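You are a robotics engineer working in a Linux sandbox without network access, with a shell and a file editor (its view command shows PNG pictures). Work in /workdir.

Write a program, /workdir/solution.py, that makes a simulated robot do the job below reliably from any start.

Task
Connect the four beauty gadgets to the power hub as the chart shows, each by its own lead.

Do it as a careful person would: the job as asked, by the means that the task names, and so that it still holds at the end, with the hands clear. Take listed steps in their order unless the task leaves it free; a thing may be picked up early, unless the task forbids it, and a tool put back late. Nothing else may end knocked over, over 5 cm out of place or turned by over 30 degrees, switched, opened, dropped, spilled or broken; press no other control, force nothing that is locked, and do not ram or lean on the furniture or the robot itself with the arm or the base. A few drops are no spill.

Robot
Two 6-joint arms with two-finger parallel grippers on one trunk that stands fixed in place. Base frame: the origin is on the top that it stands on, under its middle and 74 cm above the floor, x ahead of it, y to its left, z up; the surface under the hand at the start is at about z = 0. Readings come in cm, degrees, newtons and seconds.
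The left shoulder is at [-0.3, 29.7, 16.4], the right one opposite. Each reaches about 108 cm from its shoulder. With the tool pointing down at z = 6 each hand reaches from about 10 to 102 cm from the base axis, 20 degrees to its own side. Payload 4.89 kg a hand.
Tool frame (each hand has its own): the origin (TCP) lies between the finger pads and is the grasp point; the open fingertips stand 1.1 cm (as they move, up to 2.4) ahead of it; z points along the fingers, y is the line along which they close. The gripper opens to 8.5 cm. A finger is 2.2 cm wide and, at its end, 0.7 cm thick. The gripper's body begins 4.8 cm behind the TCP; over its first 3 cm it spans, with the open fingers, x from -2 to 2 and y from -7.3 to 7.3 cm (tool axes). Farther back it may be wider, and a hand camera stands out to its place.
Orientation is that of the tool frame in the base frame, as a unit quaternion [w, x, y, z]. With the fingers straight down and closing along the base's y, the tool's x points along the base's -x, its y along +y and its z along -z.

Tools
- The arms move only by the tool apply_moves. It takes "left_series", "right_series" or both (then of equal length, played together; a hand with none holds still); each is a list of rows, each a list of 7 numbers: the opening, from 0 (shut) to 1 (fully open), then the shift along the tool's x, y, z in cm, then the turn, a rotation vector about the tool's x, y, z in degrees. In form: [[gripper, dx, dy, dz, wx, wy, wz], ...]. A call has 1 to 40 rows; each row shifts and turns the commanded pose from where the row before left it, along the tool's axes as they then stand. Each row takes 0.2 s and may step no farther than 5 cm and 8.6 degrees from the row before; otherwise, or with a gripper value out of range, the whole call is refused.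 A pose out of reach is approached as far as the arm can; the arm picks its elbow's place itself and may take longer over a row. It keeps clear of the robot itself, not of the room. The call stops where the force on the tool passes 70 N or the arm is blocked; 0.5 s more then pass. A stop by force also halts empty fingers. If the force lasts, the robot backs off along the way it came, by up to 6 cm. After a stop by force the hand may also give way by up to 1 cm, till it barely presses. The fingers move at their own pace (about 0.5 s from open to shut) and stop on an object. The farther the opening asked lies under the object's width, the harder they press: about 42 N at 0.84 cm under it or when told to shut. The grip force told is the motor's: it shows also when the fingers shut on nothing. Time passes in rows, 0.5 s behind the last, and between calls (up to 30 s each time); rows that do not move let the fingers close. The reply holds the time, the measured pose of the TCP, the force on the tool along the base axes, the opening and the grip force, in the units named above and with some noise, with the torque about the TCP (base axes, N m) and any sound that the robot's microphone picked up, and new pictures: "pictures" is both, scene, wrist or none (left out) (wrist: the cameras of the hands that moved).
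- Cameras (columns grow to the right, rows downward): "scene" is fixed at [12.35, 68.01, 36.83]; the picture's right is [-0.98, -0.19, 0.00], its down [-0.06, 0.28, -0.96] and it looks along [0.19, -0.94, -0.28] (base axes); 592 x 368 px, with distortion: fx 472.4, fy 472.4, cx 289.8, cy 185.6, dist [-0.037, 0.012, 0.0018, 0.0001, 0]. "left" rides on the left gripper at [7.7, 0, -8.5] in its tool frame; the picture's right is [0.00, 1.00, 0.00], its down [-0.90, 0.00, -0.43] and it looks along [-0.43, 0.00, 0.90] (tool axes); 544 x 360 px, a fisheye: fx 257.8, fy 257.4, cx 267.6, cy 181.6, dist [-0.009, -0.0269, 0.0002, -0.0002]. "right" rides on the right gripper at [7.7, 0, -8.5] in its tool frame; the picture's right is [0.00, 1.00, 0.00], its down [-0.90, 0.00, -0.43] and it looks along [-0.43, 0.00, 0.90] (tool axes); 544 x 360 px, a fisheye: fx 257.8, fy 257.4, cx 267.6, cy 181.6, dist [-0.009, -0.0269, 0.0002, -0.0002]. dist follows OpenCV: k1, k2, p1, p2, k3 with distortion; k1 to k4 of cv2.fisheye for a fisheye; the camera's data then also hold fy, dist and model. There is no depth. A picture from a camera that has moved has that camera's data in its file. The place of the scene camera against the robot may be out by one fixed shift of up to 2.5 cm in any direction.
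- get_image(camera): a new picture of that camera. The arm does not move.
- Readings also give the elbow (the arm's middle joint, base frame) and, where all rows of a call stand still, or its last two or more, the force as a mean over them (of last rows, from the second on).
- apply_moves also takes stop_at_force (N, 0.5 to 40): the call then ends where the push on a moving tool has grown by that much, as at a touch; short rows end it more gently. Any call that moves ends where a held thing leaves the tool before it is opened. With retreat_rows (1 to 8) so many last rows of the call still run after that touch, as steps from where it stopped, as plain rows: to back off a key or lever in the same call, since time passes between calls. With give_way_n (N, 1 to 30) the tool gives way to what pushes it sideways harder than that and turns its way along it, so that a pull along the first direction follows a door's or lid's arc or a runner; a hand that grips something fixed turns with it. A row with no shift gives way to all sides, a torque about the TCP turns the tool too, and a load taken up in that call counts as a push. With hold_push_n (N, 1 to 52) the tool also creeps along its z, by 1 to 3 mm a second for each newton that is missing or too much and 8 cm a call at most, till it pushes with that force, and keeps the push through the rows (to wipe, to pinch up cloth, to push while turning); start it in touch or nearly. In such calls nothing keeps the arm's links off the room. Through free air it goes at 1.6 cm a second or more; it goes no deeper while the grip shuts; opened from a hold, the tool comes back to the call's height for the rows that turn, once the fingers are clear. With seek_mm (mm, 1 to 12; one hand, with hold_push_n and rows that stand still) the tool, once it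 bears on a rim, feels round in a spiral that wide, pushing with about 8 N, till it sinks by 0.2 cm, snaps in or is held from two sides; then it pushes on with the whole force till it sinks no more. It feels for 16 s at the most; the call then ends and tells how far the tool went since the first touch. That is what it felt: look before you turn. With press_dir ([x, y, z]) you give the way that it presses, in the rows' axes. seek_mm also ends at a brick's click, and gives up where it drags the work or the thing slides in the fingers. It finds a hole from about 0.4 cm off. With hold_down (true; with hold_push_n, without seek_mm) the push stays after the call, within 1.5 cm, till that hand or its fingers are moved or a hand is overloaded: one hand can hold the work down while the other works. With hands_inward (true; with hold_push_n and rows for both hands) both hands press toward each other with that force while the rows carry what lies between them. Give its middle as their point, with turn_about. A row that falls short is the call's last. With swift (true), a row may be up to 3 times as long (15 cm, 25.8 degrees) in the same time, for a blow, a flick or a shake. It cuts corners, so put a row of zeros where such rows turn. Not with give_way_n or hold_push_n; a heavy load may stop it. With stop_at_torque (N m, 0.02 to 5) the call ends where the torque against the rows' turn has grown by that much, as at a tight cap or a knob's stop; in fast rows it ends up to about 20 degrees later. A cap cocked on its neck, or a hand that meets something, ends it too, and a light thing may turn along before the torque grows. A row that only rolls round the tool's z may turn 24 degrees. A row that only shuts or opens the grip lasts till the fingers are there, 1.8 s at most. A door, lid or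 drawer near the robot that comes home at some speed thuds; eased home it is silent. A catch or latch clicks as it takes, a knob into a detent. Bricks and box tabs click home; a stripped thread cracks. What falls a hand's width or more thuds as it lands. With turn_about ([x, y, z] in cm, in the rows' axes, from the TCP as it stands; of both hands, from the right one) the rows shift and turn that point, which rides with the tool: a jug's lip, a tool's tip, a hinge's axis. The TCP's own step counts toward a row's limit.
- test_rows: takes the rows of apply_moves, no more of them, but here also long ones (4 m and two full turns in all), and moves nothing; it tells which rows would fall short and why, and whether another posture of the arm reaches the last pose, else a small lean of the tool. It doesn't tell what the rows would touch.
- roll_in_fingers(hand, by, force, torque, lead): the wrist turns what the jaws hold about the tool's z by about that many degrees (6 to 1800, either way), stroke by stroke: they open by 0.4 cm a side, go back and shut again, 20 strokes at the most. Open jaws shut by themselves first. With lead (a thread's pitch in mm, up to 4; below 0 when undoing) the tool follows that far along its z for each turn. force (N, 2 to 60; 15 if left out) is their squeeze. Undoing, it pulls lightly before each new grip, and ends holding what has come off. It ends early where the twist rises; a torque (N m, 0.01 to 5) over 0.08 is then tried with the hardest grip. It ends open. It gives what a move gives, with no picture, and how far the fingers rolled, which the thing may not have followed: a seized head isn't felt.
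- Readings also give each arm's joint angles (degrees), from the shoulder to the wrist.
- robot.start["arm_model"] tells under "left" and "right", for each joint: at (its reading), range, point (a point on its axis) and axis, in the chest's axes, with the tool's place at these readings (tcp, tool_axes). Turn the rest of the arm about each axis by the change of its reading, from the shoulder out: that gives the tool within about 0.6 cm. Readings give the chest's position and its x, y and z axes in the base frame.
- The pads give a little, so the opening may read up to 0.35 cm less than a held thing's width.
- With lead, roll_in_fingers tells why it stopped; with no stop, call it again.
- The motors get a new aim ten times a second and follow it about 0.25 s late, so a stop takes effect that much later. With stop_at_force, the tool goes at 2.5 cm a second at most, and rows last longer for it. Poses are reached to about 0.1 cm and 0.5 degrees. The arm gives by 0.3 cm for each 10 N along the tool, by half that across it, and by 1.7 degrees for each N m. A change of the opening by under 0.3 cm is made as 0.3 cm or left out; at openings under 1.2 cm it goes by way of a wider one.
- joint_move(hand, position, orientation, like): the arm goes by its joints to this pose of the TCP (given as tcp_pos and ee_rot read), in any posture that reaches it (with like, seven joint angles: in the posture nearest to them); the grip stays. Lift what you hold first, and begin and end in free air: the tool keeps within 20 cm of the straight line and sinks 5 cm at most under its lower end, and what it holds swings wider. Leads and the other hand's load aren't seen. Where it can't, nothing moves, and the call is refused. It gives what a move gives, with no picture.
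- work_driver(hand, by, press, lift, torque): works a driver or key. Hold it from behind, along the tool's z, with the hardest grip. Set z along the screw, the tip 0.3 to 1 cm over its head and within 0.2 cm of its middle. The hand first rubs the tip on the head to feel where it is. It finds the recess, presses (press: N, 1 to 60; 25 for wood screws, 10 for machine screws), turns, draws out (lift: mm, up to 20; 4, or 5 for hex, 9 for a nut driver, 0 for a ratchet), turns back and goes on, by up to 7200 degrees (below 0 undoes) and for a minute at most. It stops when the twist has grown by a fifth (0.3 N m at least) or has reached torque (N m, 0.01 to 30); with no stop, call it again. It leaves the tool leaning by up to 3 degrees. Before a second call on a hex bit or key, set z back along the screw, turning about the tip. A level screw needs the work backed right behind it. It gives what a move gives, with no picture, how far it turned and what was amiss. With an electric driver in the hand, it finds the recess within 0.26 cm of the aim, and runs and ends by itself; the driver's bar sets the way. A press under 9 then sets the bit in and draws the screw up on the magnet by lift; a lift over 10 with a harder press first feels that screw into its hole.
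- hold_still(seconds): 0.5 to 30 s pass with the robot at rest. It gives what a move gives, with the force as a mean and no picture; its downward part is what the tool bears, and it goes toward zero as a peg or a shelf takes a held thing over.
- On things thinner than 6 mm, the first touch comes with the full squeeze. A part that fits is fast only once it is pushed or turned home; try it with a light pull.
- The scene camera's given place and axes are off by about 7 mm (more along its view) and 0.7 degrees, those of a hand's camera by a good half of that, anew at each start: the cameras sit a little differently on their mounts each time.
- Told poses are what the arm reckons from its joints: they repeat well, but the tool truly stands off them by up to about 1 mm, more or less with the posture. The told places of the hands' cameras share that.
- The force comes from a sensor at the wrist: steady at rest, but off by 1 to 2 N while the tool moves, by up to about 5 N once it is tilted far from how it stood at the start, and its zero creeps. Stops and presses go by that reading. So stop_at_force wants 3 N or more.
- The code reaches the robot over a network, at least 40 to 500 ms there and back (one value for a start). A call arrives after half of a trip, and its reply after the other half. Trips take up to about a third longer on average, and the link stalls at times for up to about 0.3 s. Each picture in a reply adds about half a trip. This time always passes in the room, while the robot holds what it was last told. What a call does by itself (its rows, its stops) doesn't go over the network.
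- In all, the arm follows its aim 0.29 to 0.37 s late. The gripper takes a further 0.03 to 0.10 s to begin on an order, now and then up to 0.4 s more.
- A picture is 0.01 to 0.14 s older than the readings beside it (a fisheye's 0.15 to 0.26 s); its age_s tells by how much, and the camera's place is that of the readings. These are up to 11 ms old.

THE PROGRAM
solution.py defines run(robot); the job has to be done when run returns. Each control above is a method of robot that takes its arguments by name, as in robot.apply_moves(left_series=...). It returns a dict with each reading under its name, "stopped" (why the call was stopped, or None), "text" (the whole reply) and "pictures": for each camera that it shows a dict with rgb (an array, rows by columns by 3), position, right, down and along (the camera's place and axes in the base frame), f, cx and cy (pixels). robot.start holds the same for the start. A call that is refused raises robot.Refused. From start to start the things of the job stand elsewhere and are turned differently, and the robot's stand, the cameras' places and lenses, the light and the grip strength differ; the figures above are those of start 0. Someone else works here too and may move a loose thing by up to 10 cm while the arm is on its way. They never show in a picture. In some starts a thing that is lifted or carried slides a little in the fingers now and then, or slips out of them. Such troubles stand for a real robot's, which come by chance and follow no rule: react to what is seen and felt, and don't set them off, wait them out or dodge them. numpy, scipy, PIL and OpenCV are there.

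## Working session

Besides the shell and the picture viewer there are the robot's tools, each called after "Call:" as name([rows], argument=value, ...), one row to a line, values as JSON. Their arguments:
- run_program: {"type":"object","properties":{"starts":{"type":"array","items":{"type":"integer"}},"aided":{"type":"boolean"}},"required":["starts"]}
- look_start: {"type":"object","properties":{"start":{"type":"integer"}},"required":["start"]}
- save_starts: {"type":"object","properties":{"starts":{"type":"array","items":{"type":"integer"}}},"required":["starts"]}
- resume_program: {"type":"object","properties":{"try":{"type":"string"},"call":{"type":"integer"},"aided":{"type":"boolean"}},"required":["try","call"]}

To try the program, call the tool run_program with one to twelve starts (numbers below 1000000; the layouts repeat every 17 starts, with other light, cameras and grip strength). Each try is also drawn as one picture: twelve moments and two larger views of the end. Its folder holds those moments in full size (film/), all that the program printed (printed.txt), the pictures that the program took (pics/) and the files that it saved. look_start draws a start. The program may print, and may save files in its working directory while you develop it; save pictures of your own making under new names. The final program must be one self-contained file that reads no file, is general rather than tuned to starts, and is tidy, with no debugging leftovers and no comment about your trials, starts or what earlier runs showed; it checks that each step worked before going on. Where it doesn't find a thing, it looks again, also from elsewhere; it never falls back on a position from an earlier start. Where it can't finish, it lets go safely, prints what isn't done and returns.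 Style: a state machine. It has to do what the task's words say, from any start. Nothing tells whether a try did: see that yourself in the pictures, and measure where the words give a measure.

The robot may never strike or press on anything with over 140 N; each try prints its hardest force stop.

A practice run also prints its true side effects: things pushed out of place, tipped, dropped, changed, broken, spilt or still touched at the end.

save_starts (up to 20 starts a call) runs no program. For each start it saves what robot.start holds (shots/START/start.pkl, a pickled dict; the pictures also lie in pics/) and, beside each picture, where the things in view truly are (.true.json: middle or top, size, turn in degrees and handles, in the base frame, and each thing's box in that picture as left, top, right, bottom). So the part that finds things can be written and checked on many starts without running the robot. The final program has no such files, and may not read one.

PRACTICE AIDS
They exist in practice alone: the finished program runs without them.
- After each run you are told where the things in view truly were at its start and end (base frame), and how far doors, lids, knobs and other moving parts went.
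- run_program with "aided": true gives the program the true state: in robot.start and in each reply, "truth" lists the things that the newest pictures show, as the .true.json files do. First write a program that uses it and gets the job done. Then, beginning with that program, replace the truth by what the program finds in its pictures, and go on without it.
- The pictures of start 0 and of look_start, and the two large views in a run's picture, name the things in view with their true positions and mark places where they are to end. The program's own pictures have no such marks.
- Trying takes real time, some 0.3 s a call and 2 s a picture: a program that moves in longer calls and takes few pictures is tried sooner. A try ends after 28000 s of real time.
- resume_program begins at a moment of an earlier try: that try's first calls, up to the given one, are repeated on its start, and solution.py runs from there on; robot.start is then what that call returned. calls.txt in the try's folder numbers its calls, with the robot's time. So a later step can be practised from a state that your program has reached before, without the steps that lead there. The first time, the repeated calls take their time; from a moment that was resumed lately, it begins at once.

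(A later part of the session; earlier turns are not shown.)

```bash
cd /workdir && cat src/50_job.py
```

```text
# ---------------------------------------------------------------- the job

class Job:
    """The state machine. Each state is a method that returns the next state, or None at the end."""

    def __init__(self, robot):
        self.robot, self.hand, self.right = robot, Hand(robot, "left"), Hand(robot, "right")
        self.devices = {model: Device(model) for model in MODELS}
        self.hub = self.devices[HUB]
        self.leads = [Lead(colour, self.hub, number, self.devices[gadget]) for number, (colour, gadget) in enumerate(CHART)]
        self.leads.sort(key=lambda lead: ORDER.index(lead.colour))
        self.ends = [end for lead in self.leads for end in lead.ends]
        self.plan, self.missed, self.port_lost = None, [], False
        self.lead = self.moved = self.laid = self.hanging = None
        self.end = self.plug = self.held = self.way = self.taken_at = self.entered = None
        self.row = self.stray = None
        self.pokes = self.presses = self.fetches = 0

    def run(self):
        state = self.make_room
        while state is not None:
            state = state()
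        self.finish()

    # ---- where things are

    def front(self):
        return self.row.place[0]

    def bay(self, model):
        return Device(model, self.row.at(across=model.bay))

    def strays(self):
        """The gadgets without a plug that are not in their bays."""
        return [end.device for end in self.ends if end.device is not self.hub and not end.taken and not (
            end.device.is_found() and np.linalg.norm(end.device.place - self.bay(end.device.model).place) < 2.5)]

    def others_lying(self, lead):
        return [other for other in self.leads if other is not lead and other.is_loose() and other.line is not None]

    def blockers(self, lead):
        """The loose leads that this one would cover."""
        return [other for other in self.others_lying(lead)
                if other.moves < MOST_MOVES and gap_to(lead.loop(), other.line[::5]) < 2.0]

    def is_clear(self, pose, opening):
        """Whether the hand keeps off the devices, the plugs in them and the other arm."""
        points = pose.place + hand_hull(opening) @ pose.axes().T
        plugs = [end.plug().at(along) for end in self.ends if end.taken for along in (-1, -2, -3)]
        other_arm = self.robot.start["arm_model"]["right"]["point"][0]
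        return not (any(device.is_found() and device.holds(points, 0.25).any() for device in self.devices.values())
                    or any(np.linalg.norm(points - place, axis=1).min() < 1.3 for place in plugs)
                    or np.linalg.norm((points - other_arm)[:, :2], axis=1).min() < ARM_RADIUS)

    def look_from(self, pose):
        """Lifts the empty hand clear of the cords, opens it and takes a picture from a pose."""
        now = self.hand.pose()
        if now.place[2] < 9:
            self.hand.move(now.raised_to(10.0))
        return self.hand.look(pose, opening=FULL_OPENING)

    def look_down(self, place, height):
        """A view from above a place, or from as near to that as the arm gets."""
        easy, nearest = self.front() - 17, min(place[0], self.front() - 11)
        for x in np.append(np.arange(nearest, easy, 4.0), max(nearest, easy)):
            pose = self.hand.camera_at([x, np.clip(place[1], -42, 32), height], -17.0)
            if x >= easy or self.is_clear(pose, FULL_OPENING) and self.hand.reaches(pose):
                return self.look_from(pose)

    def look_along(self, x, offsets):
        """Views from high above, in a row along the devices."""
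        ys = self.row.place[1] + np.array(offsets)
        return [self.look_down((x, y), 33.0) for y in ys[::1 if self.hand.place[1] > ys.mean() else -1]]

    def table_plan(self, views):
        return Plan(views, (-4.0, -54.0), (self.front() - 0.3, 44.0))

    def shows_home(self, end, view):
        """Whether the view shows the plug where it went home."""
        plug = end.plug().refine([view], SEATED)
        trace("   seated", str(end), plug.fit, plug.place - end.port(), plug.yaw()) if plug.fit < 0.5 or np.linalg.norm(plug.place - end.port()) > 0.35 else 0  #DBG
        return plug.fit > 0.3 and np.linalg.norm(plug.place - end.port()) < 0.6

    # ---- states: getting ready

    def make_room(self):
        """Takes the right arm up and out of the way: the left one reaches everything."""
        self.hand.move(Pose(np.array([32.0, 10.0, 32.0]), 0.0, 0.0))
        self.right.move(Pose(np.array([42.0, self.right.place[1], 45.0]), 0.0, 0.0))
        self.right.swing(self.right.pose_at(PARKED), PARKED)
        return self.calibrate

    def calibrate(self):
        views = [self.look_from(self.hand.camera_at([24.0, y, 31.0], -15.0)) for y in (10.0, -10.0, -28.0)]
        misfit = calibrate(views)
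        learn_table_colour(views)
        trace("calibrate", misfit, self.hand.camera.error, self.hand.reply["right_elbow"])  #DBG
        return self.find_devices

    def find_devices(self):
        """Looks at the faces for free ports, also for those whose plugs were missed."""
        shift = np.array(SEARCH[self.fetches % len(SEARCH)]) * 25
        views = [self.look_from(Pose(np.append(shift + (28.0, y), 15.0), 0.0, 22.0)) for y in (-34.0, -14.0, 8.0)]
        for device in self.devices.values():
            if any(end.device is device and (not end.taken or end in self.missed) for end in self.ends):
                found = find_device(views, device.model)
                trace(device.model.name, found and (found.place.round(2).tolist(), round(found.yaw, 1), round(found.score, 2)))  #DBG
                if found:
                    device.place, device.yaw = found.place, found.yaw
                elif device is not self.hub and all(end.device is not device for end in self.missed):
                    device.place = None
        for end in self.missed:
            view = min(views, key=lambda view: abs(view.eye()[1] - end.port()[1]))
            end.taken, end.home = port_near(view, end.port(), end.device.yaw, end.kind)[1] < 0.8, False
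            trace("MISSED", str(end), "taken", end.taken)  #DBG
        self.port_lost = False
        if self.row is None and self.hub.is_found():
            self.row = Device(HUB, self.hub.place)
        if self.row and not self.strays():
            return self.survey
        self.fetches += 1
        if self.fetches > MOST_FETCHES:
            return self.row and self.survey
        if self.row is None:
            return self.find_devices
        if not all(device.is_found() for device in self.strays()):
            return self.search_behind
        self.stray = next((device for device in self.strays() if device.model.handle), None)
        return self.bring_home if self.stray else self.survey

    # ---- states: bringing a gadget back to its bay

    def search_behind(self):
        """Looks along the strip behind the rail, from its left end, for the nearest of the missing gadgets."""
        hand, row, self.stray = self.hand, self.row, None
        over_row = Pose(row.at(-2.5, 32.5, 36.0), -45.0, 15.0)
        if hand.place[0] < row.at(RAIL)[0]:
            hand.move(over_row)
        views = [self.look_from(hand.camera_at(row.at(23.0, 41.5, 35.0), 20.0, -95.0))]
        corners = row.at(RAIL, -32.0)[:2], row.at(WALL - 0.5, 36.0)[:2]
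        found = [find_by_outline(views, device.model, *corners) for device in self.strays() if device.model.handle]
        if any(found) and self.fetches <= MOST_FETCHES:
            nearest = max(filter(None, found), key=lambda device: device.place[1])
            across = max(nearest.place[1] - row.place[1] + 21, CHART_EDGE + 14)
            views.append(hand.look(hand.camera_at(row.at(23.5, across, 28.0), 20.0, -95.0)))
            self.stray = find_by_outline(views, nearest.model, *corners)
        if self.stray is None:
            hand.move(hand.pose().raised_to(36.0), over_row)
            return self.find_devices
        self.fetches += 1
        depth, across, _ = self.stray.handle() - row.place
        if across > CHART_EDGE:
            return self.bring_home
        return self.draw_out if depth > SIDE_REACH[0] and across > SIDE_REACH[1] else self.hand_over

    def move_stray(self, hand, opening, way_in, way_on):
        """Takes the stray gadget by its handle at the end of one way, sets it down at the end of another,
        and draws the open fingers back from it."""
        width, hold = self.stray.model.handle.width, way_in[-1]
        hand.move(way_in[0], opening=opening, step=3.0)
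        if hand.move(*way_in[1:], step=1.0, rest=1, stop_at_force=8):
            if abs(hand.grip(0.0) - width) < 0.4:
                trace("holding", self.stray.model.name, hold.place, hand.width(), hand.force())  #DBG
                hand.move(hold.shifted(0.4 * UP), step=0.2, rest=1, loaded=True)
                trace("  lifted", hand.width(), hand.force())  #DBG
                hand.move(*way_on, step=1.5, loaded=True, stop_at_force=14)
                trace("  there", hand.measured()[0], hand.width(), hand.force())  #DBG
                if hand.width() > width - 0.6:
                    hand.move(hand.pose().raised_to(hold.place[2]), step=0.4, rest=1, stop_at_force=20)
                trace("  down", hand.measured()[0], hand.width(), hand.force())  #DBG
            else: trace("BAD HOLD", hand.width())  #DBG
            hand.grip(width + 1.6)
        hand.move(hand.pose().shifted(-7 * hand.axes[:, 2]), step=1.5, stop_at_force=12)

    def hand_over(self):
        """The right hand reaches through under the chart and moves the gadget to where the left one gets at it."""
        right, handle = self.right, self.stray.handle()

        def at(place, raised=0.0):
            turn = np.clip(place[1] - self.row.place[1] + 1.5, -8, 8)
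            return on_table(place + [0.8, 0, 0], turn - 180, -84.0, handle[2] + raised)

        outside = at(handle * [0, 1, 0] + [self.front() + 4, 0, 0], 0.8)
        right.swing(outside.shifted(12 * UP), REACHING)
        self.move_stray(right, 5.5, [outside, at(handle - [4, 0, 0], 0.2), at(handle)],
                        [at(self.row.at(*HAND_OVER), 0.4)])
        outside = right.pose().shifted([outside.place[0] - right.place[0], 0, 0.5])
        right.move(outside, outside.shifted([-3, -3, 12]), step=2.0)
        right.swing(right.pose_at(PARKED), PARKED)
        return self.search_behind

    def draw_out(self):
        """Reaches along the strip and carries the gadget out from behind the chart.

        Where the handle is too near the chart's leg, the shutting fingers draw it into the hand's lane.
        """
        hand, row = self.hand, self.row
        (depth, across, _), height = self.stray.handle() - row.place, self.stray.model.handle.height
        past = 0.8 if self.stray.model is WARMER else 1.8

        def at(depth, across, raised=0.0):
            return on_table(row.at(depth, across) + past * heading(-98.0), -98.0, 52.0, height + raised)

        near, far, end = max(LANE[0], depth), LANE[1], CHART_EDGE + 10
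        way_in = [at(far, end, 8.0), at(far - 0.3, across + 9, 1.0), at(near + 0.4, across + 3, 0.2), at(near, across)]
        self.move_stray(hand, 2 * (near - depth) + 4.5, way_in,
                        [at(far, across, 1.0), at(far, across + 0.5, 3.2), at(far, end, 3.2)])
        if hand.place[1] < way_in[0].place[1]:
            hand.move(way_in[0], step=2.0, stop_at_force=12)
        hand.move(hand.pose().raised_to(28.0))
        return self.search_behind

    def bring_home(self):
        """Takes the gadget from above, carries it to the front of the row and slides it into its bay."""
        hand, stray = self.hand, self.stray
        hold, home = stray.hold(), self.bay(stray.model).hold()
        clearance = 3.5
        if stray.place[0] > self.row.at(RAIL)[0]:
            clearance = (MIRROR.top.height if self.devices[MIRROR].is_found() else BASE_HEIGHT) + 2.0
        before = home.shifted([-11.5, 0, 3.5])
        across = before.shifted([0, hold.place[1] - before.place[1], 0])
        above = hold.shifted(-(stray.model.top.height - hold.place[2] + 6) * hold.axes()[:, 2])
        if stray.model is MIRROR:
            across = before
        way_on = [hold.shifted(clearance * UP), across.shifted((clearance - 3.5) * UP), across, before,
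                  home.shifted([-8, 0, 1.6]), home.shifted([-3, 0, 1.5]), home.shifted([-0.3, 0, 0.5])]
        hand.move(hand.pose().raised_to(max(hand.place[2], 28.0)), above.raised_to(28.0))
        self.move_stray(hand, 4.5, [above, hold], way_on)
        hand.move(hand.pose().raised_to(28.0), before.raised_to(28.0))
        return self.find_devices

    # ---- states: choosing what to do next

    def survey(self):
        """Checks the plugs that are in and finds the leads that are not; looks on where it misses one."""
        self.plan = self.table_plan(self.look_along(self.front() - 16, (28, 10, -8, -26)))
        for end in self.ends:
            if end.home or end.taken and end in self.missed:
                view = self.plan.view_of(np.array([end.plug().at(0, side) for side in (-1, 1)]))
                seen = view and self.shows_home(end, view) or self.shows_home(end, self.look_down(end.port(), 22.0))
                if end.home and not seen:
                    self.missed.append(end)
                    self.port_lost = True
                end.home = seen
        if self.port_lost:
            return self.find_devices
        self.missed = []
        for x in (self.front() - 30, self.front() - 11, None):
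            leads = [lead for lead in self.leads if lead.open_ends()]
            for lead in leads:
                lead.find(self.plan)
            trace("seen", *[f"{l.colour[:3]}[{'-' if l.line is None else round(len(l.line)*STEP)}]" + "".join(f"{p.kind.name[-1]}({p.middle()[0]:.0f},{p.middle()[1]:.0f},{p.yaw():.0f})" for p in l.plugs) for l in leads])  #DBG
            if x is None or all(lead.is_found() for lead in leads):
                return self.choose
            self.plan = self.table_plan(self.plan.views + self.look_along(x, (37, 19, 1, -17, -35)))

    def awkwardness(self, lead, plug):
        """How far it is from easy to begin a loose lead with this plug; 0 if it is easy."""
        cost = max(0.0, abs(plug.yaw()) - 40) / 10 + 2 * way_in(self.plan, plug)[1]
        if len(lead.plugs) < 2:
            return cost + 1.0
        order = 1 if plug is lead.plugs[0] else -1
        mate, (port, mate_port) = lead.plugs[::order][1], lead.ports()[::order]
        return (cost + max(0.0, np.linalg.norm(port - plug.place) - 14) / 2
                + max(0.0, np.linalg.norm(mate_port - mate.place) - 19) / 2
                + max(0.0, 4 - order * (port[1] - mate.place[1])))

    def lies_ready(self, lead):
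        """Whether a loose lead can be plugged in from where it lies, without disturbing another."""
        if not lead.plugs:
            return False
        awkward = min(self.awkwardness(lead, plug) for plug in lead.plugs)
< truncated lines 275-331 >
...0:-1] if pose.place[2] < hand.place[2]], step=2.0)
        hand.grip(opening)
        return self.survey

    def landings(self, lead, ends):
        """Places to lay the plugs for these ends, the best first: clear of other cords, and near their ports."""
        aim = (ends[0].port() if len(ends) == 1 else np.mean(lead.ports(), 0)) * [1, 1, 0] - [9.5, 0, 0]
        xs, ys = grid(np.arange(-5.4, 3.31, 0.3), np.linspace(-1, 1, 41) * (2.6 if len(ends) == 1 else 5.5))
        room, others = np.stack([xs, ys, 0 * xs], -1), self.plan.leads - self.plan.masks[lead.colour]

        def cost(place):
            distance = np.linalg.norm(place - aim) * (0.8 if lead is self.lead else 0.3)
            crowding = 300 * self.plan.at(others, place + room).mean()
            return distance + crowding + (self.in_the_way(lead, place) if len(ends) == 2 else 0.0)

        return sorted((np.array([self.front() - gap, y, 0.0])
                       for gap in (7.0, 9.5, 12.0, 14.5) for y in np.arange(-42.0, 35.0)), key=cost)

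    def in_the_way(self, lead, place):
        """How much a loose lead would be in the way of the others if its plugs lay at a place."""
        shape, others = place + [(x, y, 0) for x in range(-17, 4, 4) for y in (-4, 0, 4)], self.others_lying(lead)
        cost = sum(12.0 for other in others if gap_to(other.line[::5], shape) < 1.0)
        if lead is self.lead:
            return cost
        return 2 * cost + sum(100.0 if other is self.lead else 6.0 for other in others if gap_to(other.loop(), shape) < 3.0)

    def lay_cord(self):
        """Sets the hanging plugs down and draws the cord back from them, so that they point at the devices."""
        hand, lead, (length, yaw) = self.hand, self.moved, self.hanging
        for place, lean in itertools.product(self.landings(lead, lead.open_ends())[:80], (0, 15, -15)):
            path = [pose.shifted(0.5 * UP) for pose in arc(place, place - [0.83 * length, 0, 0], length, yaw, lean)[::-1]]
            if all(self.is_clear(pose, 2.0) for pose in path[::3]) and hand.reaches(*path[::3]):
                break
        else:
            trace("NO LANDING")  #DBG
            path = [hand.pose(), hand.pose().raised_to(3.5)]
        trace("lay at", place[:2].round(), lean, "w", hand.width())  #DBG
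        if hand.move(path[0], step=2.0, rest=3, stop_at_force=SNAG):
            hand.move(*path[1:], step=1.5, stop_at_force=SNAG)
            self.laid = lead
        else:
            hand.move(hand.pose().raised_to(5.0), step=2.0, stop_at_force=SNAG)
        hand.grip(CORD_ROOM + 2 * SIDE_GAP)
        return self.survey

    # ---- states: taking a plug

    def inspect(self):
        """Looks at the chosen plug from straight above, and again from just over the hold."""
        lead, was = self.lead, self.plug.middle()
        lead.tries += 1
        trace("==", lead.colour, "plug at", was[:2].round(), "try", lead.tries)  #DBG
        view = self.look_down(was - [2, 0, 0], 22.0)
        plan = Plan([view], was - 13, (min(was[0] + 13, self.front() - 0.3), was[1] + 13))
        plugs = [plug for plug in lead.plugs_on(plan)
                 if np.linalg.norm(plug.middle() - was) < (1.0 if lead.is_loose() else 5.0)]
        if not plugs:
            trace("GONE")  #DBG
            return self.survey
        plug = plugs[0]
        lead.plugs = [plug if other is self.plug else other for other in lead.plugs]
        self.plug, self.way = plug, way_in(plan, plug)[0]
        opening = max(end.kind.width for end in lead.open_ends()) + 2 * SIDE_GAP
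        poses = [on_table(plug.at(HOLD_AT), plug.yaw(), LEAN, height) for height in (5.2, 0.13)]
        if not (all(self.is_clear(pose, opening) for pose in poses) and self.hand.reaches(*poses)):
            trace("NO HOLD")  #DBG
            self.moved = lead
            return self.take_cord
        close = self.hand.look(poses[0].shifted(2 * UP), poses[0], opening=opening)
        plug.refine([view, close], PROPPED)
        trace("plug", plug.kind.name, plug.place, "ypr", Rotation.from_matrix(plug.axes).as_euler("ZYX", degrees=True).round().tolist(), "fit", plug.fit, "way", self.way)  #DBG
        return self.grasp if plug.fit > 0.3 else self.survey

    def grasp(self):
        """Comes down where no cord lies, slides forward along the plug to the hold, and shuts the fingers.

        The width between the fingers tells which plug of the lead it is.
        """
        hand, lead, plug, opening = self.hand, self.lead, self.plug, self.hand.opening
        raised = plug.middle()[2] - plug.kind.height / 2
        hold = on_table(plug.at(HOLD_AT), plug.yaw(), LEAN, 0.13 + max(0.0, raised - 0.5))
        down = on_table(plug.at(HOLD_AT - self.way), plug.yaw(), LEAN)
        if not self.is_clear(down, opening):
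            down = hold
        hand.move(down.raised_to(hand.place[2]), down.shifted(2 * UP), step=2.5)
        landed = hand.move(down, hold, step=0.5, rest=1, stop_at_force=8)
        if np.linalg.norm(hand.place - hold.place) > 0.4:
            trace("NOT LANDED", hand.place - hold.place)  #DBG
            return self.survey
        width = hand.grip(0.0)
        ends = sorted(lead.open_ends(), key=lambda end: abs(end.port()[1] - plug.place[1]))
        if len(lead.plugs) == 2:
            ends.sort(key=lambda end: end.port()[1], reverse=plug is lead.plugs[0])
        flat = [end for end in ends if abs(width - end.kind.width + 0.03) < 0.14]
        on_edge = [end for end in ends if abs(width - end.kind.height) < 0.14]
        trace("grasp", landed, "width", width, "raised", raised, *map(str, flat[:1]))  #DBG
        if not flat + on_edge:
            hand.grip(opening)
            return self.survey
        self.end, self.taken_at = (flat + on_edge)[0], hand.pose()
        front, pitch = plug.place, plug.pitch()
        if raised < 0.18 and abs(pitch) < 6:
            front, pitch = front * [1, 1, 0] + UP * self.end.kind.height / 2, 0.0
        self.hold(front, attitude(self.taken_at.yaw, pitch))
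        return self.carry if flat else self.put_down

    def hold(self, front, axes):
        """Notes how a plug with this pose sits between the shut fingers."""
        place, tool = self.hand.measured()
        self.held = Plug(self.end.colour, self.end.kind, (front - place) @ tool * [1, 0, 1], tool.T @ axes)

    def lift(self):
        """Draws the held plug back from under any cord and lifts it. False if it is caught on something."""
        start = self.hand.pose()
        back = -heading(start.yaw) * self.is_clear(start.shifted(-1.5 * heading(start.yaw)), self.hand.width())
        path = [start.shifted(1.5 * back + height * UP) for height in (0.6, CARRY_HEIGHT)]
        if abs(start.yaw) > 30 and path[-1].place[0] > self.front() - 10:
            path.append(path[-1].shifted([self.front() - 10 - path[-1].place[0], 0, 0]))
        return self.hand.move(*path, step=1.5, stop_at_force=SNAG)

    def put_down(self):
        """Lays the held plug on a free place, pointing at the devices; one that is held on edge is tipped over."""
        hand = self.hand
        if hand.place[2] < self.taken_at.place[2] + 1:
            self.lift()
        else:
            hand.move(hand.pose().shifted([-2.5, 0, 0]), hand.pose().shifted([-4, 0, 2]), step=1.5, stop_at_force=2 * SNAG)
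        on_edge = hand.width() < self.held.kind.width - 0.25
        roll, height = ((-1) ** self.lead.tries * 40.0, 1.9) if on_edge else (0.0, 0.6)
        poses = (fingertips_at(place + UP * height, 0.0, LEAN, roll) for place in self.landings(self.lead, [self.end]))
        goal = next(pose for pose in poses if self.is_clear(pose, 3.0))
        trace("PUT DOWN", goal.place, "on edge", on_edge)  #DBG
        hand.move(goal.raised_to(hand.place[2]), step=2.0, stop_at_force=SNAG)
        hand.move(hand.pose().raised_to(goal.place[2]), step=0.5, stop_at_force=SNAG)
        hand.grip(self.held.kind.width + 1.2)
        hand.move(hand.pose().shifted(-4 * hand.axes[:, 2]), step=1.5)
        return self.survey

    # ---- states: plugging in

    def held_plug(self):
        place, axes = self.hand.measured()
        return Plug(self.held.colour, self.held.kind, place + axes @ self.held.place, axes @ self.held.axes)

    def before_port(self, gap, across=0.0, up=0.0):
        """The tool's pose with the plug level and its tip this far in front of its port."""
        yaw = self.end.device.yaw
        place = self.end.port() + attitude(yaw) @ [-gap - self.held.kind.tip, across, up]
        pose = Pose(place, yaw, float(np.degrees(np.arctan2(self.held.axes[2, 0], -self.held.axes[0, 0]))))
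        return pose.shifted(-pose.axes() @ self.held.place)

    def depth(self):
        """How far the held plug's tip is behind the device's face, unless it has slid in the fingers."""
        return float((self.held_plug().at(self.held.kind.tip) - self.end.port()) @ heading(self.end.device.yaw))

    def carry(self):
        over = self.before_port(3.0).raised_to(self.taken_at.place[2] + CARRY_HEIGHT)
        self.pokes = self.presses = 0
        return self.align if self.lift() and self.hand.move(over, step=2.0, stop_at_force=SNAG) else self.put_down

    def align(self):
        """Holds the plug before its port, and sees in one picture how it sits in the fingers and where the port is."""
        hand, end = self.hand, self.end
        view = hand.look(self.before_port(1.1), step=0.7, stop_at_force=2 * SNAG)
        if hand.width() < end.kind.height - 0.3:
            trace("DROPPED", hand.width())  #DBG
            hand.grip(2.0)
            return self.survey
        thought = self.held_plug()
        plug = thought.copy()
        plug.in_hand = True
        plug.refine([view], IN_HAND, (0.6, 0.35, 0.2))
        shift = plug.at(end.kind.tip) - thought.at(end.kind.tip)
        window = (end.kind.width / 2 - 0.05, end.kind.socket_height / 2 + 0.25)
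        port, likeness = port_near(view, end.port(), end.device.yaw, end.kind, (0.35, 0.8), window)
        port = view.at_height(view.project(port), PORT_HEIGHT)
        trace("align w", hand.width(), "mid", (plug.middle() - thought.middle())[2], "tip", shift[2], "pitch", plug.pitch(), "fit", plug.fit, "port", port[:2], (port - end.port())[:2], likeness)  #DBG
        if likeness < 0.55 or hand.was_stopped():
            self.port_lost = True
            return self.put_down
        end.device.place = end.device.place + port - end.port()
        if plug.fit < 0.3 or abs(shift[2]) > 0.6 or abs(hand.width() - end.kind.width) > 0.2:
            return self.put_down
        if abs(plug.middle()[2] - thought.middle()[2]) > 0.16:
            self.hold(plug.place, plug.axes)
        return self.insert

    def push(self, aim, gives_up):
        """Pushes toward the port in steps, giving way sideways. True if the plug was heard to snap home."""
        hand, into = self.hand, heading(self.end.device.yaw)
        snaps, home, force = hand.snaps, False, 0.0
        log = []  #DBG
        for _ in range(12):
            moved = hand.move(aim, step=0.25, rest=2, loaded=True, stop_at_force=35)
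            if force < FIRM:
                self.entered = self.depth()
            force = -float(hand.force() @ into)
            log.append(f"{self.depth():.2f}/{force:.0f}" + "!" * (hand.snaps > snaps))  #DBG
            if home or not moved or force > MOST_PUSH - 3 or hand.snaps == snaps and gives_up(force, self.depth()):
                break
            home = hand.snaps > snaps
            step = 0.2 if home else min(0.35, (MOST_PUSH - force) / STIFFNESS)
            aim = aim.shifted(into * step + (hand.force() + force * into) / 70)
        trace("  push", self.pokes, *log, (self.held_plug().at(self.end.kind.tip) - self.end.port())[1:], hand.force()[1:].round())  #DBG
        hand.move(hand.pose()._replace(place=hand.measured()[0]), step=0.5, rest=1, loaded=True)
        return hand.snaps > snaps

    def insert(self):
        """Pushes the plug in. Where its tip meets the face, it tries again a little to one side."""
        end, ready = self.end, self.before_port(0.35, *SEARCH[self.pokes])
        self.hand.move(ready, step=0.5, rest=1, stop_at_force=2 * SNAG)
        if self.push(ready.shifted(heading(ready.yaw) * 0.75),
                     lambda force, depth: force > 21 and (depth < 0.25 or depth > self.entered + 0.2) or depth > 4):
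            end.device.place = end.device.at(max(0.0, self.depth() - end.kind.tip - 0.3))
            end.home = True
            return self.release
        if 0.25 < self.entered < 3:
            return self.press_home
        self.pokes += 1
        self.hand.move(self.before_port(0.6, *SEARCH[self.pokes - 1]), step=0.5)
        return self.align if self.pokes < len(SEARCH) else self.put_down

    def press_home(self):
        """The plug is part of the way in but slides in the fingers: they take it behind its body and push there."""
        hand, end, kind, yaw = self.hand, self.end, self.end.kind, self.end.device.yaw
        self.presses += 1
        tip = end.port() + heading(yaw) * self.entered
        hand.grip(kind.width + 0.8)
        view = hand.look(fingertips_at(tip - heading(yaw) * 3.5 + 3.5 * UP, yaw, LEAN), step=1.0)
        plug = max((Plug(end.colour, kind, tip - axes[:, 0] * kind.tip, axes).refine([view], IN_PORT, about=0.6 * kind.tip)
                    for axes in (attitude(yaw, droop) for droop in (0, 7, 14))), key=lambda plug: plug.fit)
        trace("PRESS HOME", self.entered, "fit", plug.fit, "yaw", plug.yaw(), "droop", plug.pitch(), plug.at(kind.tip) - end.port())  #DBG
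        if plug.fit < 0.3:
            return self.survey
        behind = fingertips_at(plug.at(-kind.body - 1.35, 0, -0.7), yaw, LEAN + plug.pitch())
        hand.move(behind.shifted(2 * UP), behind, step=0.7, stop_at_force=SNAG)
        width = hand.grip(0.0)
        self.hold(plug.place, attitude(yaw, plug.pitch()))
        level = self.before_port(-self.entered)
        hand.move(level, step=0.3, rest=1, stop_at_force=2 * SNAG)
        trace("  relief", width, hand.force())  #DBG
        entered = self.entered
        end.home = self.push(level.shifted(heading(yaw) * 0.5), lambda force, depth: depth > entered + 1.3)
        self.entered = entered
        return self.release if end.home or self.presses == 3 else self.press_home

    def release(self):
        """Lets go of the plug in its port, and goes on to the lead's other plug if that is still to do."""
        hand, lead = self.hand, self.lead
        self.end.taken = True
        hand.grip(self.end.kind.width + 0.8)
        hand.move(hand.pose().shifted(-3 * hand.axes[:, 2]), step=1.0)
        lead.plugs = [plug for plug in lead.plugs if plug is not self.plug]
        if not (lead.plugs and lead.open_ends()):
            return self.survey
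        self.plug = lead.plugs[0]
        return self.inspect

    def finish(self):
        for end in self.ends:
            if not end.home:
                print("Not done:", end)


def run(robot):
    Job(robot).run()
```

```bash
cd /workdir && sed -n 270,335p src/50_job.py; cat src/25_cords.py
```

```text
    def lies_ready(self, lead):
        """Whether a loose lead can be plugged in from where it lies, without disturbing another."""
        if not lead.plugs:
            return False
        awkward = min(self.awkwardness(lead, plug) for plug in lead.plugs)
        if lead is self.laid:
            return awkward < 2.5 * lead.moves + 4
        swept = list(lead.line) + lead.loop()
        return awkward < 1 and all(gap_to(swept, other.line[::5]) > 1.5 for other in self.others_lying(lead))

    def choose(self):
        """Keeps to one lead till it is in: clears its place, lays it before its ports, and plugs it in."""
        leads = [lead for lead in self.leads if lead.open_ends() and lead.line is not None and len(lead.ports()) == 2
                 and lead.tries < MOST_TRIES and (lead.plugs or lead.moves < MOST_MOVES)]
        if not leads:
            return None
        lead = min(leads, key=lambda lead: (lead.is_loose(), lead is not self.lead, bool(self.blockers(lead))))
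        self.lead = lead
        if lead.is_loose() and self.blockers(lead):
            self.moved = self.blockers(lead)[-1]
            return self.take_cord
        if lead.moves < MOST_MOVES and not (self.lies_ready(lead) if lead.is_loose() else lead.plugs):
            self.moved = lead
            return self.take_cord
        self.plug = min(lead.plugs, key=lambda plug: self.awkwardness(lead, plug))
        return self.inspect

    # ---- states: moving a lead by its cord

    def take_cord(self):
        """Takes the cord where nothing else lies and lifts it till the free plugs hang from the fingers.

        A lead that is to be plugged in next is taken a little off its middle, so that its plugs land apart.
        """
        hand, lead = self.hand, self.moved
        lead.moves += 1
        was = lead.line[lead.handle()]
        plan = self.table_plan(self.plan.views + [self.look_down(was + [3, 0, 0], 22.0)])
        lead.find(plan)
        trace("== move", lead.colour, "for", self.lead.colour, "handle", was[:2].round(), "moves", lead.moves)  #DBG
        if lead.line is None or np.linalg.norm(lead.line[lead.handle()] - was) > 4:
            trace("GONE")  #DBG
            return self.survey
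        opening, aside = CORD_ROOM + 2 * SIDE_GAP, 1.8 * (lead is self.lead and lead.is_loose())
        for (index, tangent), lean, turn in itertools.product(lead.holds(plan, aside), (0, 15, -15), (0, 180)):
            legs = np.array([index, (len(lead.line) - index) * lead.is_loose()])
            plugs = np.average(lead.line[[8, -8]], 0, legs ** 2.0)
            path = arc(plugs, lead.line[index], STEP * legs.max(), tangent + turn, lean)
            if all(self.is_clear(pose, opening) for pose in path) and hand.reaches(path[0].shifted(8 * UP), *path[::3]):
                break
        else:
            trace("NO HOLD")  #DBG
            return self.survey
        hand.move(path[0].raised_to(hand.place[2]), path[0].shifted(2 * UP), opening=opening)
        landed = hand.move(path[0], step=0.5, stop_at_force=SNAG)
        width = hand.grip(0.0)
        trace("cord", index, len(lead.line), path[0].place, round(path[0].yaw), lean, landed, "w", width)  #DBG
        self.hanging = STEP * legs.max(), (-90 if lead.is_loose() else 180) + turn
        if 0.03 < width < 0.5:
            if hand.move(*path[1:], step=2.0, stop_at_force=SNAG):
                return self.lay_cord
            hand.move(*[pose for pose in path[:0:-1] if pose.place[2] < hand.place[2]], step=2.0)
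        hand.grip(opening)
        return self.survey

    def landings(self, lead, ends):


# ---------------------------------------------------------------- following cords

STEP = 0.2


def resampled(line):
    """A line of points, smoothed and evenly spaced."""
    line = ndimage.gaussian_filter1d(line, 2.5, axis=0, mode="nearest")
    run = np.append(0, np.cumsum(np.linalg.norm(np.diff(line, axis=0), axis=1)))
    return np.column_stack([np.interp(np.arange(0, run[-1] + 1e-6, STEP), run, column) for column in line.T])


def follow_cord(plan, colour, plugs):
    """The middle line of a lead from plug to plug, as far as the map shows it; None if it shows none."""
    own = blur(plan.masks[colour], 1.2)[::2, ::2]
    points = plan.points[::2, ::2]
    away = ndimage.distance_transform_edt(own < 0.3) * STEP
    near = (away < 1.0) | (away < 3.0) & (blur(plan.leads, 2.0)[::2, ::2] > 0.15)
    weight = own.copy()
    for plug in plugs:
        apart = np.linalg.norm((points - plug.at(-2.5))[..., :2], axis=-1)
        near, weight = near | (apart < 2.5), weight + 20 * (apart < 0.5)
    labels, count = ndimage.label(near)
    if not count:
        return None
    cells = labels == 1 + np.argmax(ndimage.sum(weight, labels, np.arange(1, count + 1)))
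    number = np.cumsum(cells).reshape(cells.shape) - 1
    cost = 1 / (0.04 + own + 0.15 * plan.leads[::2, ::2])
    graph = sparse.csr_matrix((cells.sum(),) * 2)
    for i, j in ((0, 1), (1, 0), (1, 1), (1, -1)):
        rows, columns = np.nonzero(cells & ndimage.shift(cells, (-i, -j), order=0))
        lengths = np.hypot(i, j) * (cost[rows, columns] + cost[rows + i, columns + j])
        graph += sparse.csr_matrix((lengths, (number[rows, columns], number[rows + i, columns + j])), graph.shape)
    places, sure = points[cells], own[cells] > 0.5

    def spread(start):
        return csgraph.dijkstra(graph, directed=False, indices=start, return_predecessors=True)

    apart = [np.linalg.norm((places - plug.at(-0.5))[:, :2], axis=1) for plug in plugs[:2]]
    ends = [int(np.argmin(gaps)) for gaps in apart if gaps.min() < 0.5]
    while len(ends) < 2:
        ends.append(int(np.argmax(spread(ends[0] if ends else int(np.argmax(sure)))[0] * sure)))
    far, before = spread(ends)
    halves = []
    for end, earlier in zip(ends, before):
        halves.append([int(np.argmax(far.min(0) * sure))])
        while halves[-1][-1] != end:
            halves[-1].append(earlier[halves[-1][-1]])
    return resampled(places[halves[0][::-1] + halves[1]])


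def gap_to(area, points):
    """How far some points keep from the convex area around others; below 0 where they enter it."""
    hull = cv2.convexHull(np.array(area, np.float32)[:, :2].copy())
    return -max(cv2.pointPolygonTest(hull, (float(x), float(y)), True) for x, y, _ in points)


def clutter(plan, colour, place, yaw, width):
    """How much cord lies where the open fingers would stand around a thing of this width (0 to 1)."""
    xs, ys = grid(np.arange(-1.3, 1.31, CELL), np.linspace(-1, 1, 41) * (width / 2 + SIDE_GAP + 0.85))
    points = place + np.stack([xs, ys, 0 * xs], -1) @ attitude(yaw).T
    own = plan.at(plan.masks[colour], points)
    foreign = plan.at(plan.leads, points) - own
    return float(np.mean(foreign * (np.abs(ys) > width / 2 - 0.2) + own * (np.abs(ys) > width / 2 + 0.4)))


def way_in(plan, plug):
    """How far behind their hold on a plug the fingers best come down, and how awkward that is (0: not at all)."""
    def trouble(shift):
        covered = clutter(plan, plug.colour, plug.at(HOLD_AT - shift), plug.yaw(), plug.kind.width)
        return 0.3 * shift + (covered > CLEAR) * (3 + 30 * covered)

    shift = min(np.arange(0, 6.1, 0.5), key=trouble)
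    return float(shift), trouble(shift)


class End:
    """One end of a connection: a device's port and the lead that belongs in it."""

    def __init__(self, colour, device, number):
        self.colour, self.device, self.number = colour, device, number
        self.kind = device.model.ports[number][1]
        self.taken = self.home = False

    def port(self):
        return self.device.port(self.number)

    def plug(self):
        """The plug as it sits when it is home."""
        return Plug(self.colour, self.kind, self.port(), attitude(self.device.yaw))

    def __str__(self):
        port = f"port {self.number + 1} of the " if self.device.model is HUB else "the "
        return f"the {self.colour} lead in {port}{self.device.model.name}"


class Lead:
    """A lead: its two ends, and what was last seen of it on the table."""

    def __init__(self, colour, hub, number, gadget):
        self.colour, self.ends = colour, [End(colour, hub, number), End(colour, gadget, 0)]
        self.plugs, self.line = [], None
        self.moves = self.tries = 0

    def open_ends(self):
        return [end for end in self.ends if not end.taken]

    def is_loose(self):
        return len(self.open_ends()) == 2

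    def ports(self):
        """The places of those of its ports that were found, the left one first."""
        return sorted((end.port() for end in self.ends if end.device.is_found()), key=lambda port: -port[1])

    def loop(self):
        """The corners of the part of the table that the lead covers once it is in."""
        ports = self.ports()
        return ports + [port - [7, 0, 0] for port in ports] + [np.mean(ports, 0) - [16.5, y, 0] for y in (-3, 3)]

    def plugs_on(self, plan):
        """The lead's plugs that lie on the table, the surest first."""
        seated = np.array([end.plug().at(along) for end in self.ends if end.taken for along in (0, -1, -2, -3)])

        def is_seated(plug):
            places = plug.view.at_height(plug.view.project(seated), 0.5)
            return np.linalg.norm(places - plug.middle(), axis=1).min() < 1.3

        plugs = plugs_in(plan, self.colour, {end.kind for end in self.open_ends()})
        plugs = [plug for plug in plugs if plug.sureness > 0.15 and (self.is_loose() or not is_seated(plug))]
        return sorted(plugs, key=lambda plug: -plug.sureness)[:len(self.open_ends())]

    def find(self, plan):
        """Finds the free plugs and the cord: anticlockwise if it is loose, else from its free end."""
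        self.plugs = sorted(self.plugs_on(plan), key=lambda plug: -plug.place[1])
        line = self.line = follow_cord(plan, self.colour, self.plugs)
        if line is None:
            return
        if self.is_loose():
            backward = cv2.contourArea(line[:, :2].astype(np.float32), True) < 0
        else:
            port = next(end.port() for end in self.ends if end.taken)
            backward = not self.plugs and np.diff(np.linalg.norm(line[[0, -1]] - port, axis=1))[0] > 0
        self.line = line[::-1] if backward else line

    def is_found(self):
        if self.is_loose():
            return self.line is not None and len(self.line) * STEP > 0.88 * LEAD_LENGTH
        return bool(self.plugs)

    def handle(self):
        """The point of the line to move the lead by: its middle, or close behind the one free plug."""
        return len(self.line) // 2 if self.is_loose() else min(round(8 / STEP), len(self.line) - 1)

    def holds(self, plan, aside):
        """Points of the line with room for the fingers, with the cord's heading there.

        Those come first that lie `aside` cm from the handle.
        """
        indices = sorted(range(30, len(self.line) - 30, 3),
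                         key=lambda index: abs(abs(index - self.handle()) * STEP - aside))
        for index in indices[:40 if self.is_loose() else 14]:
            tangent = yaw_of(self.line[index + 4] - self.line[index - 4])
            if clutter(plan, self.colour, self.line[index], tangent, CORD_ROOM) < CLEAR:
                yield index, tangent
```

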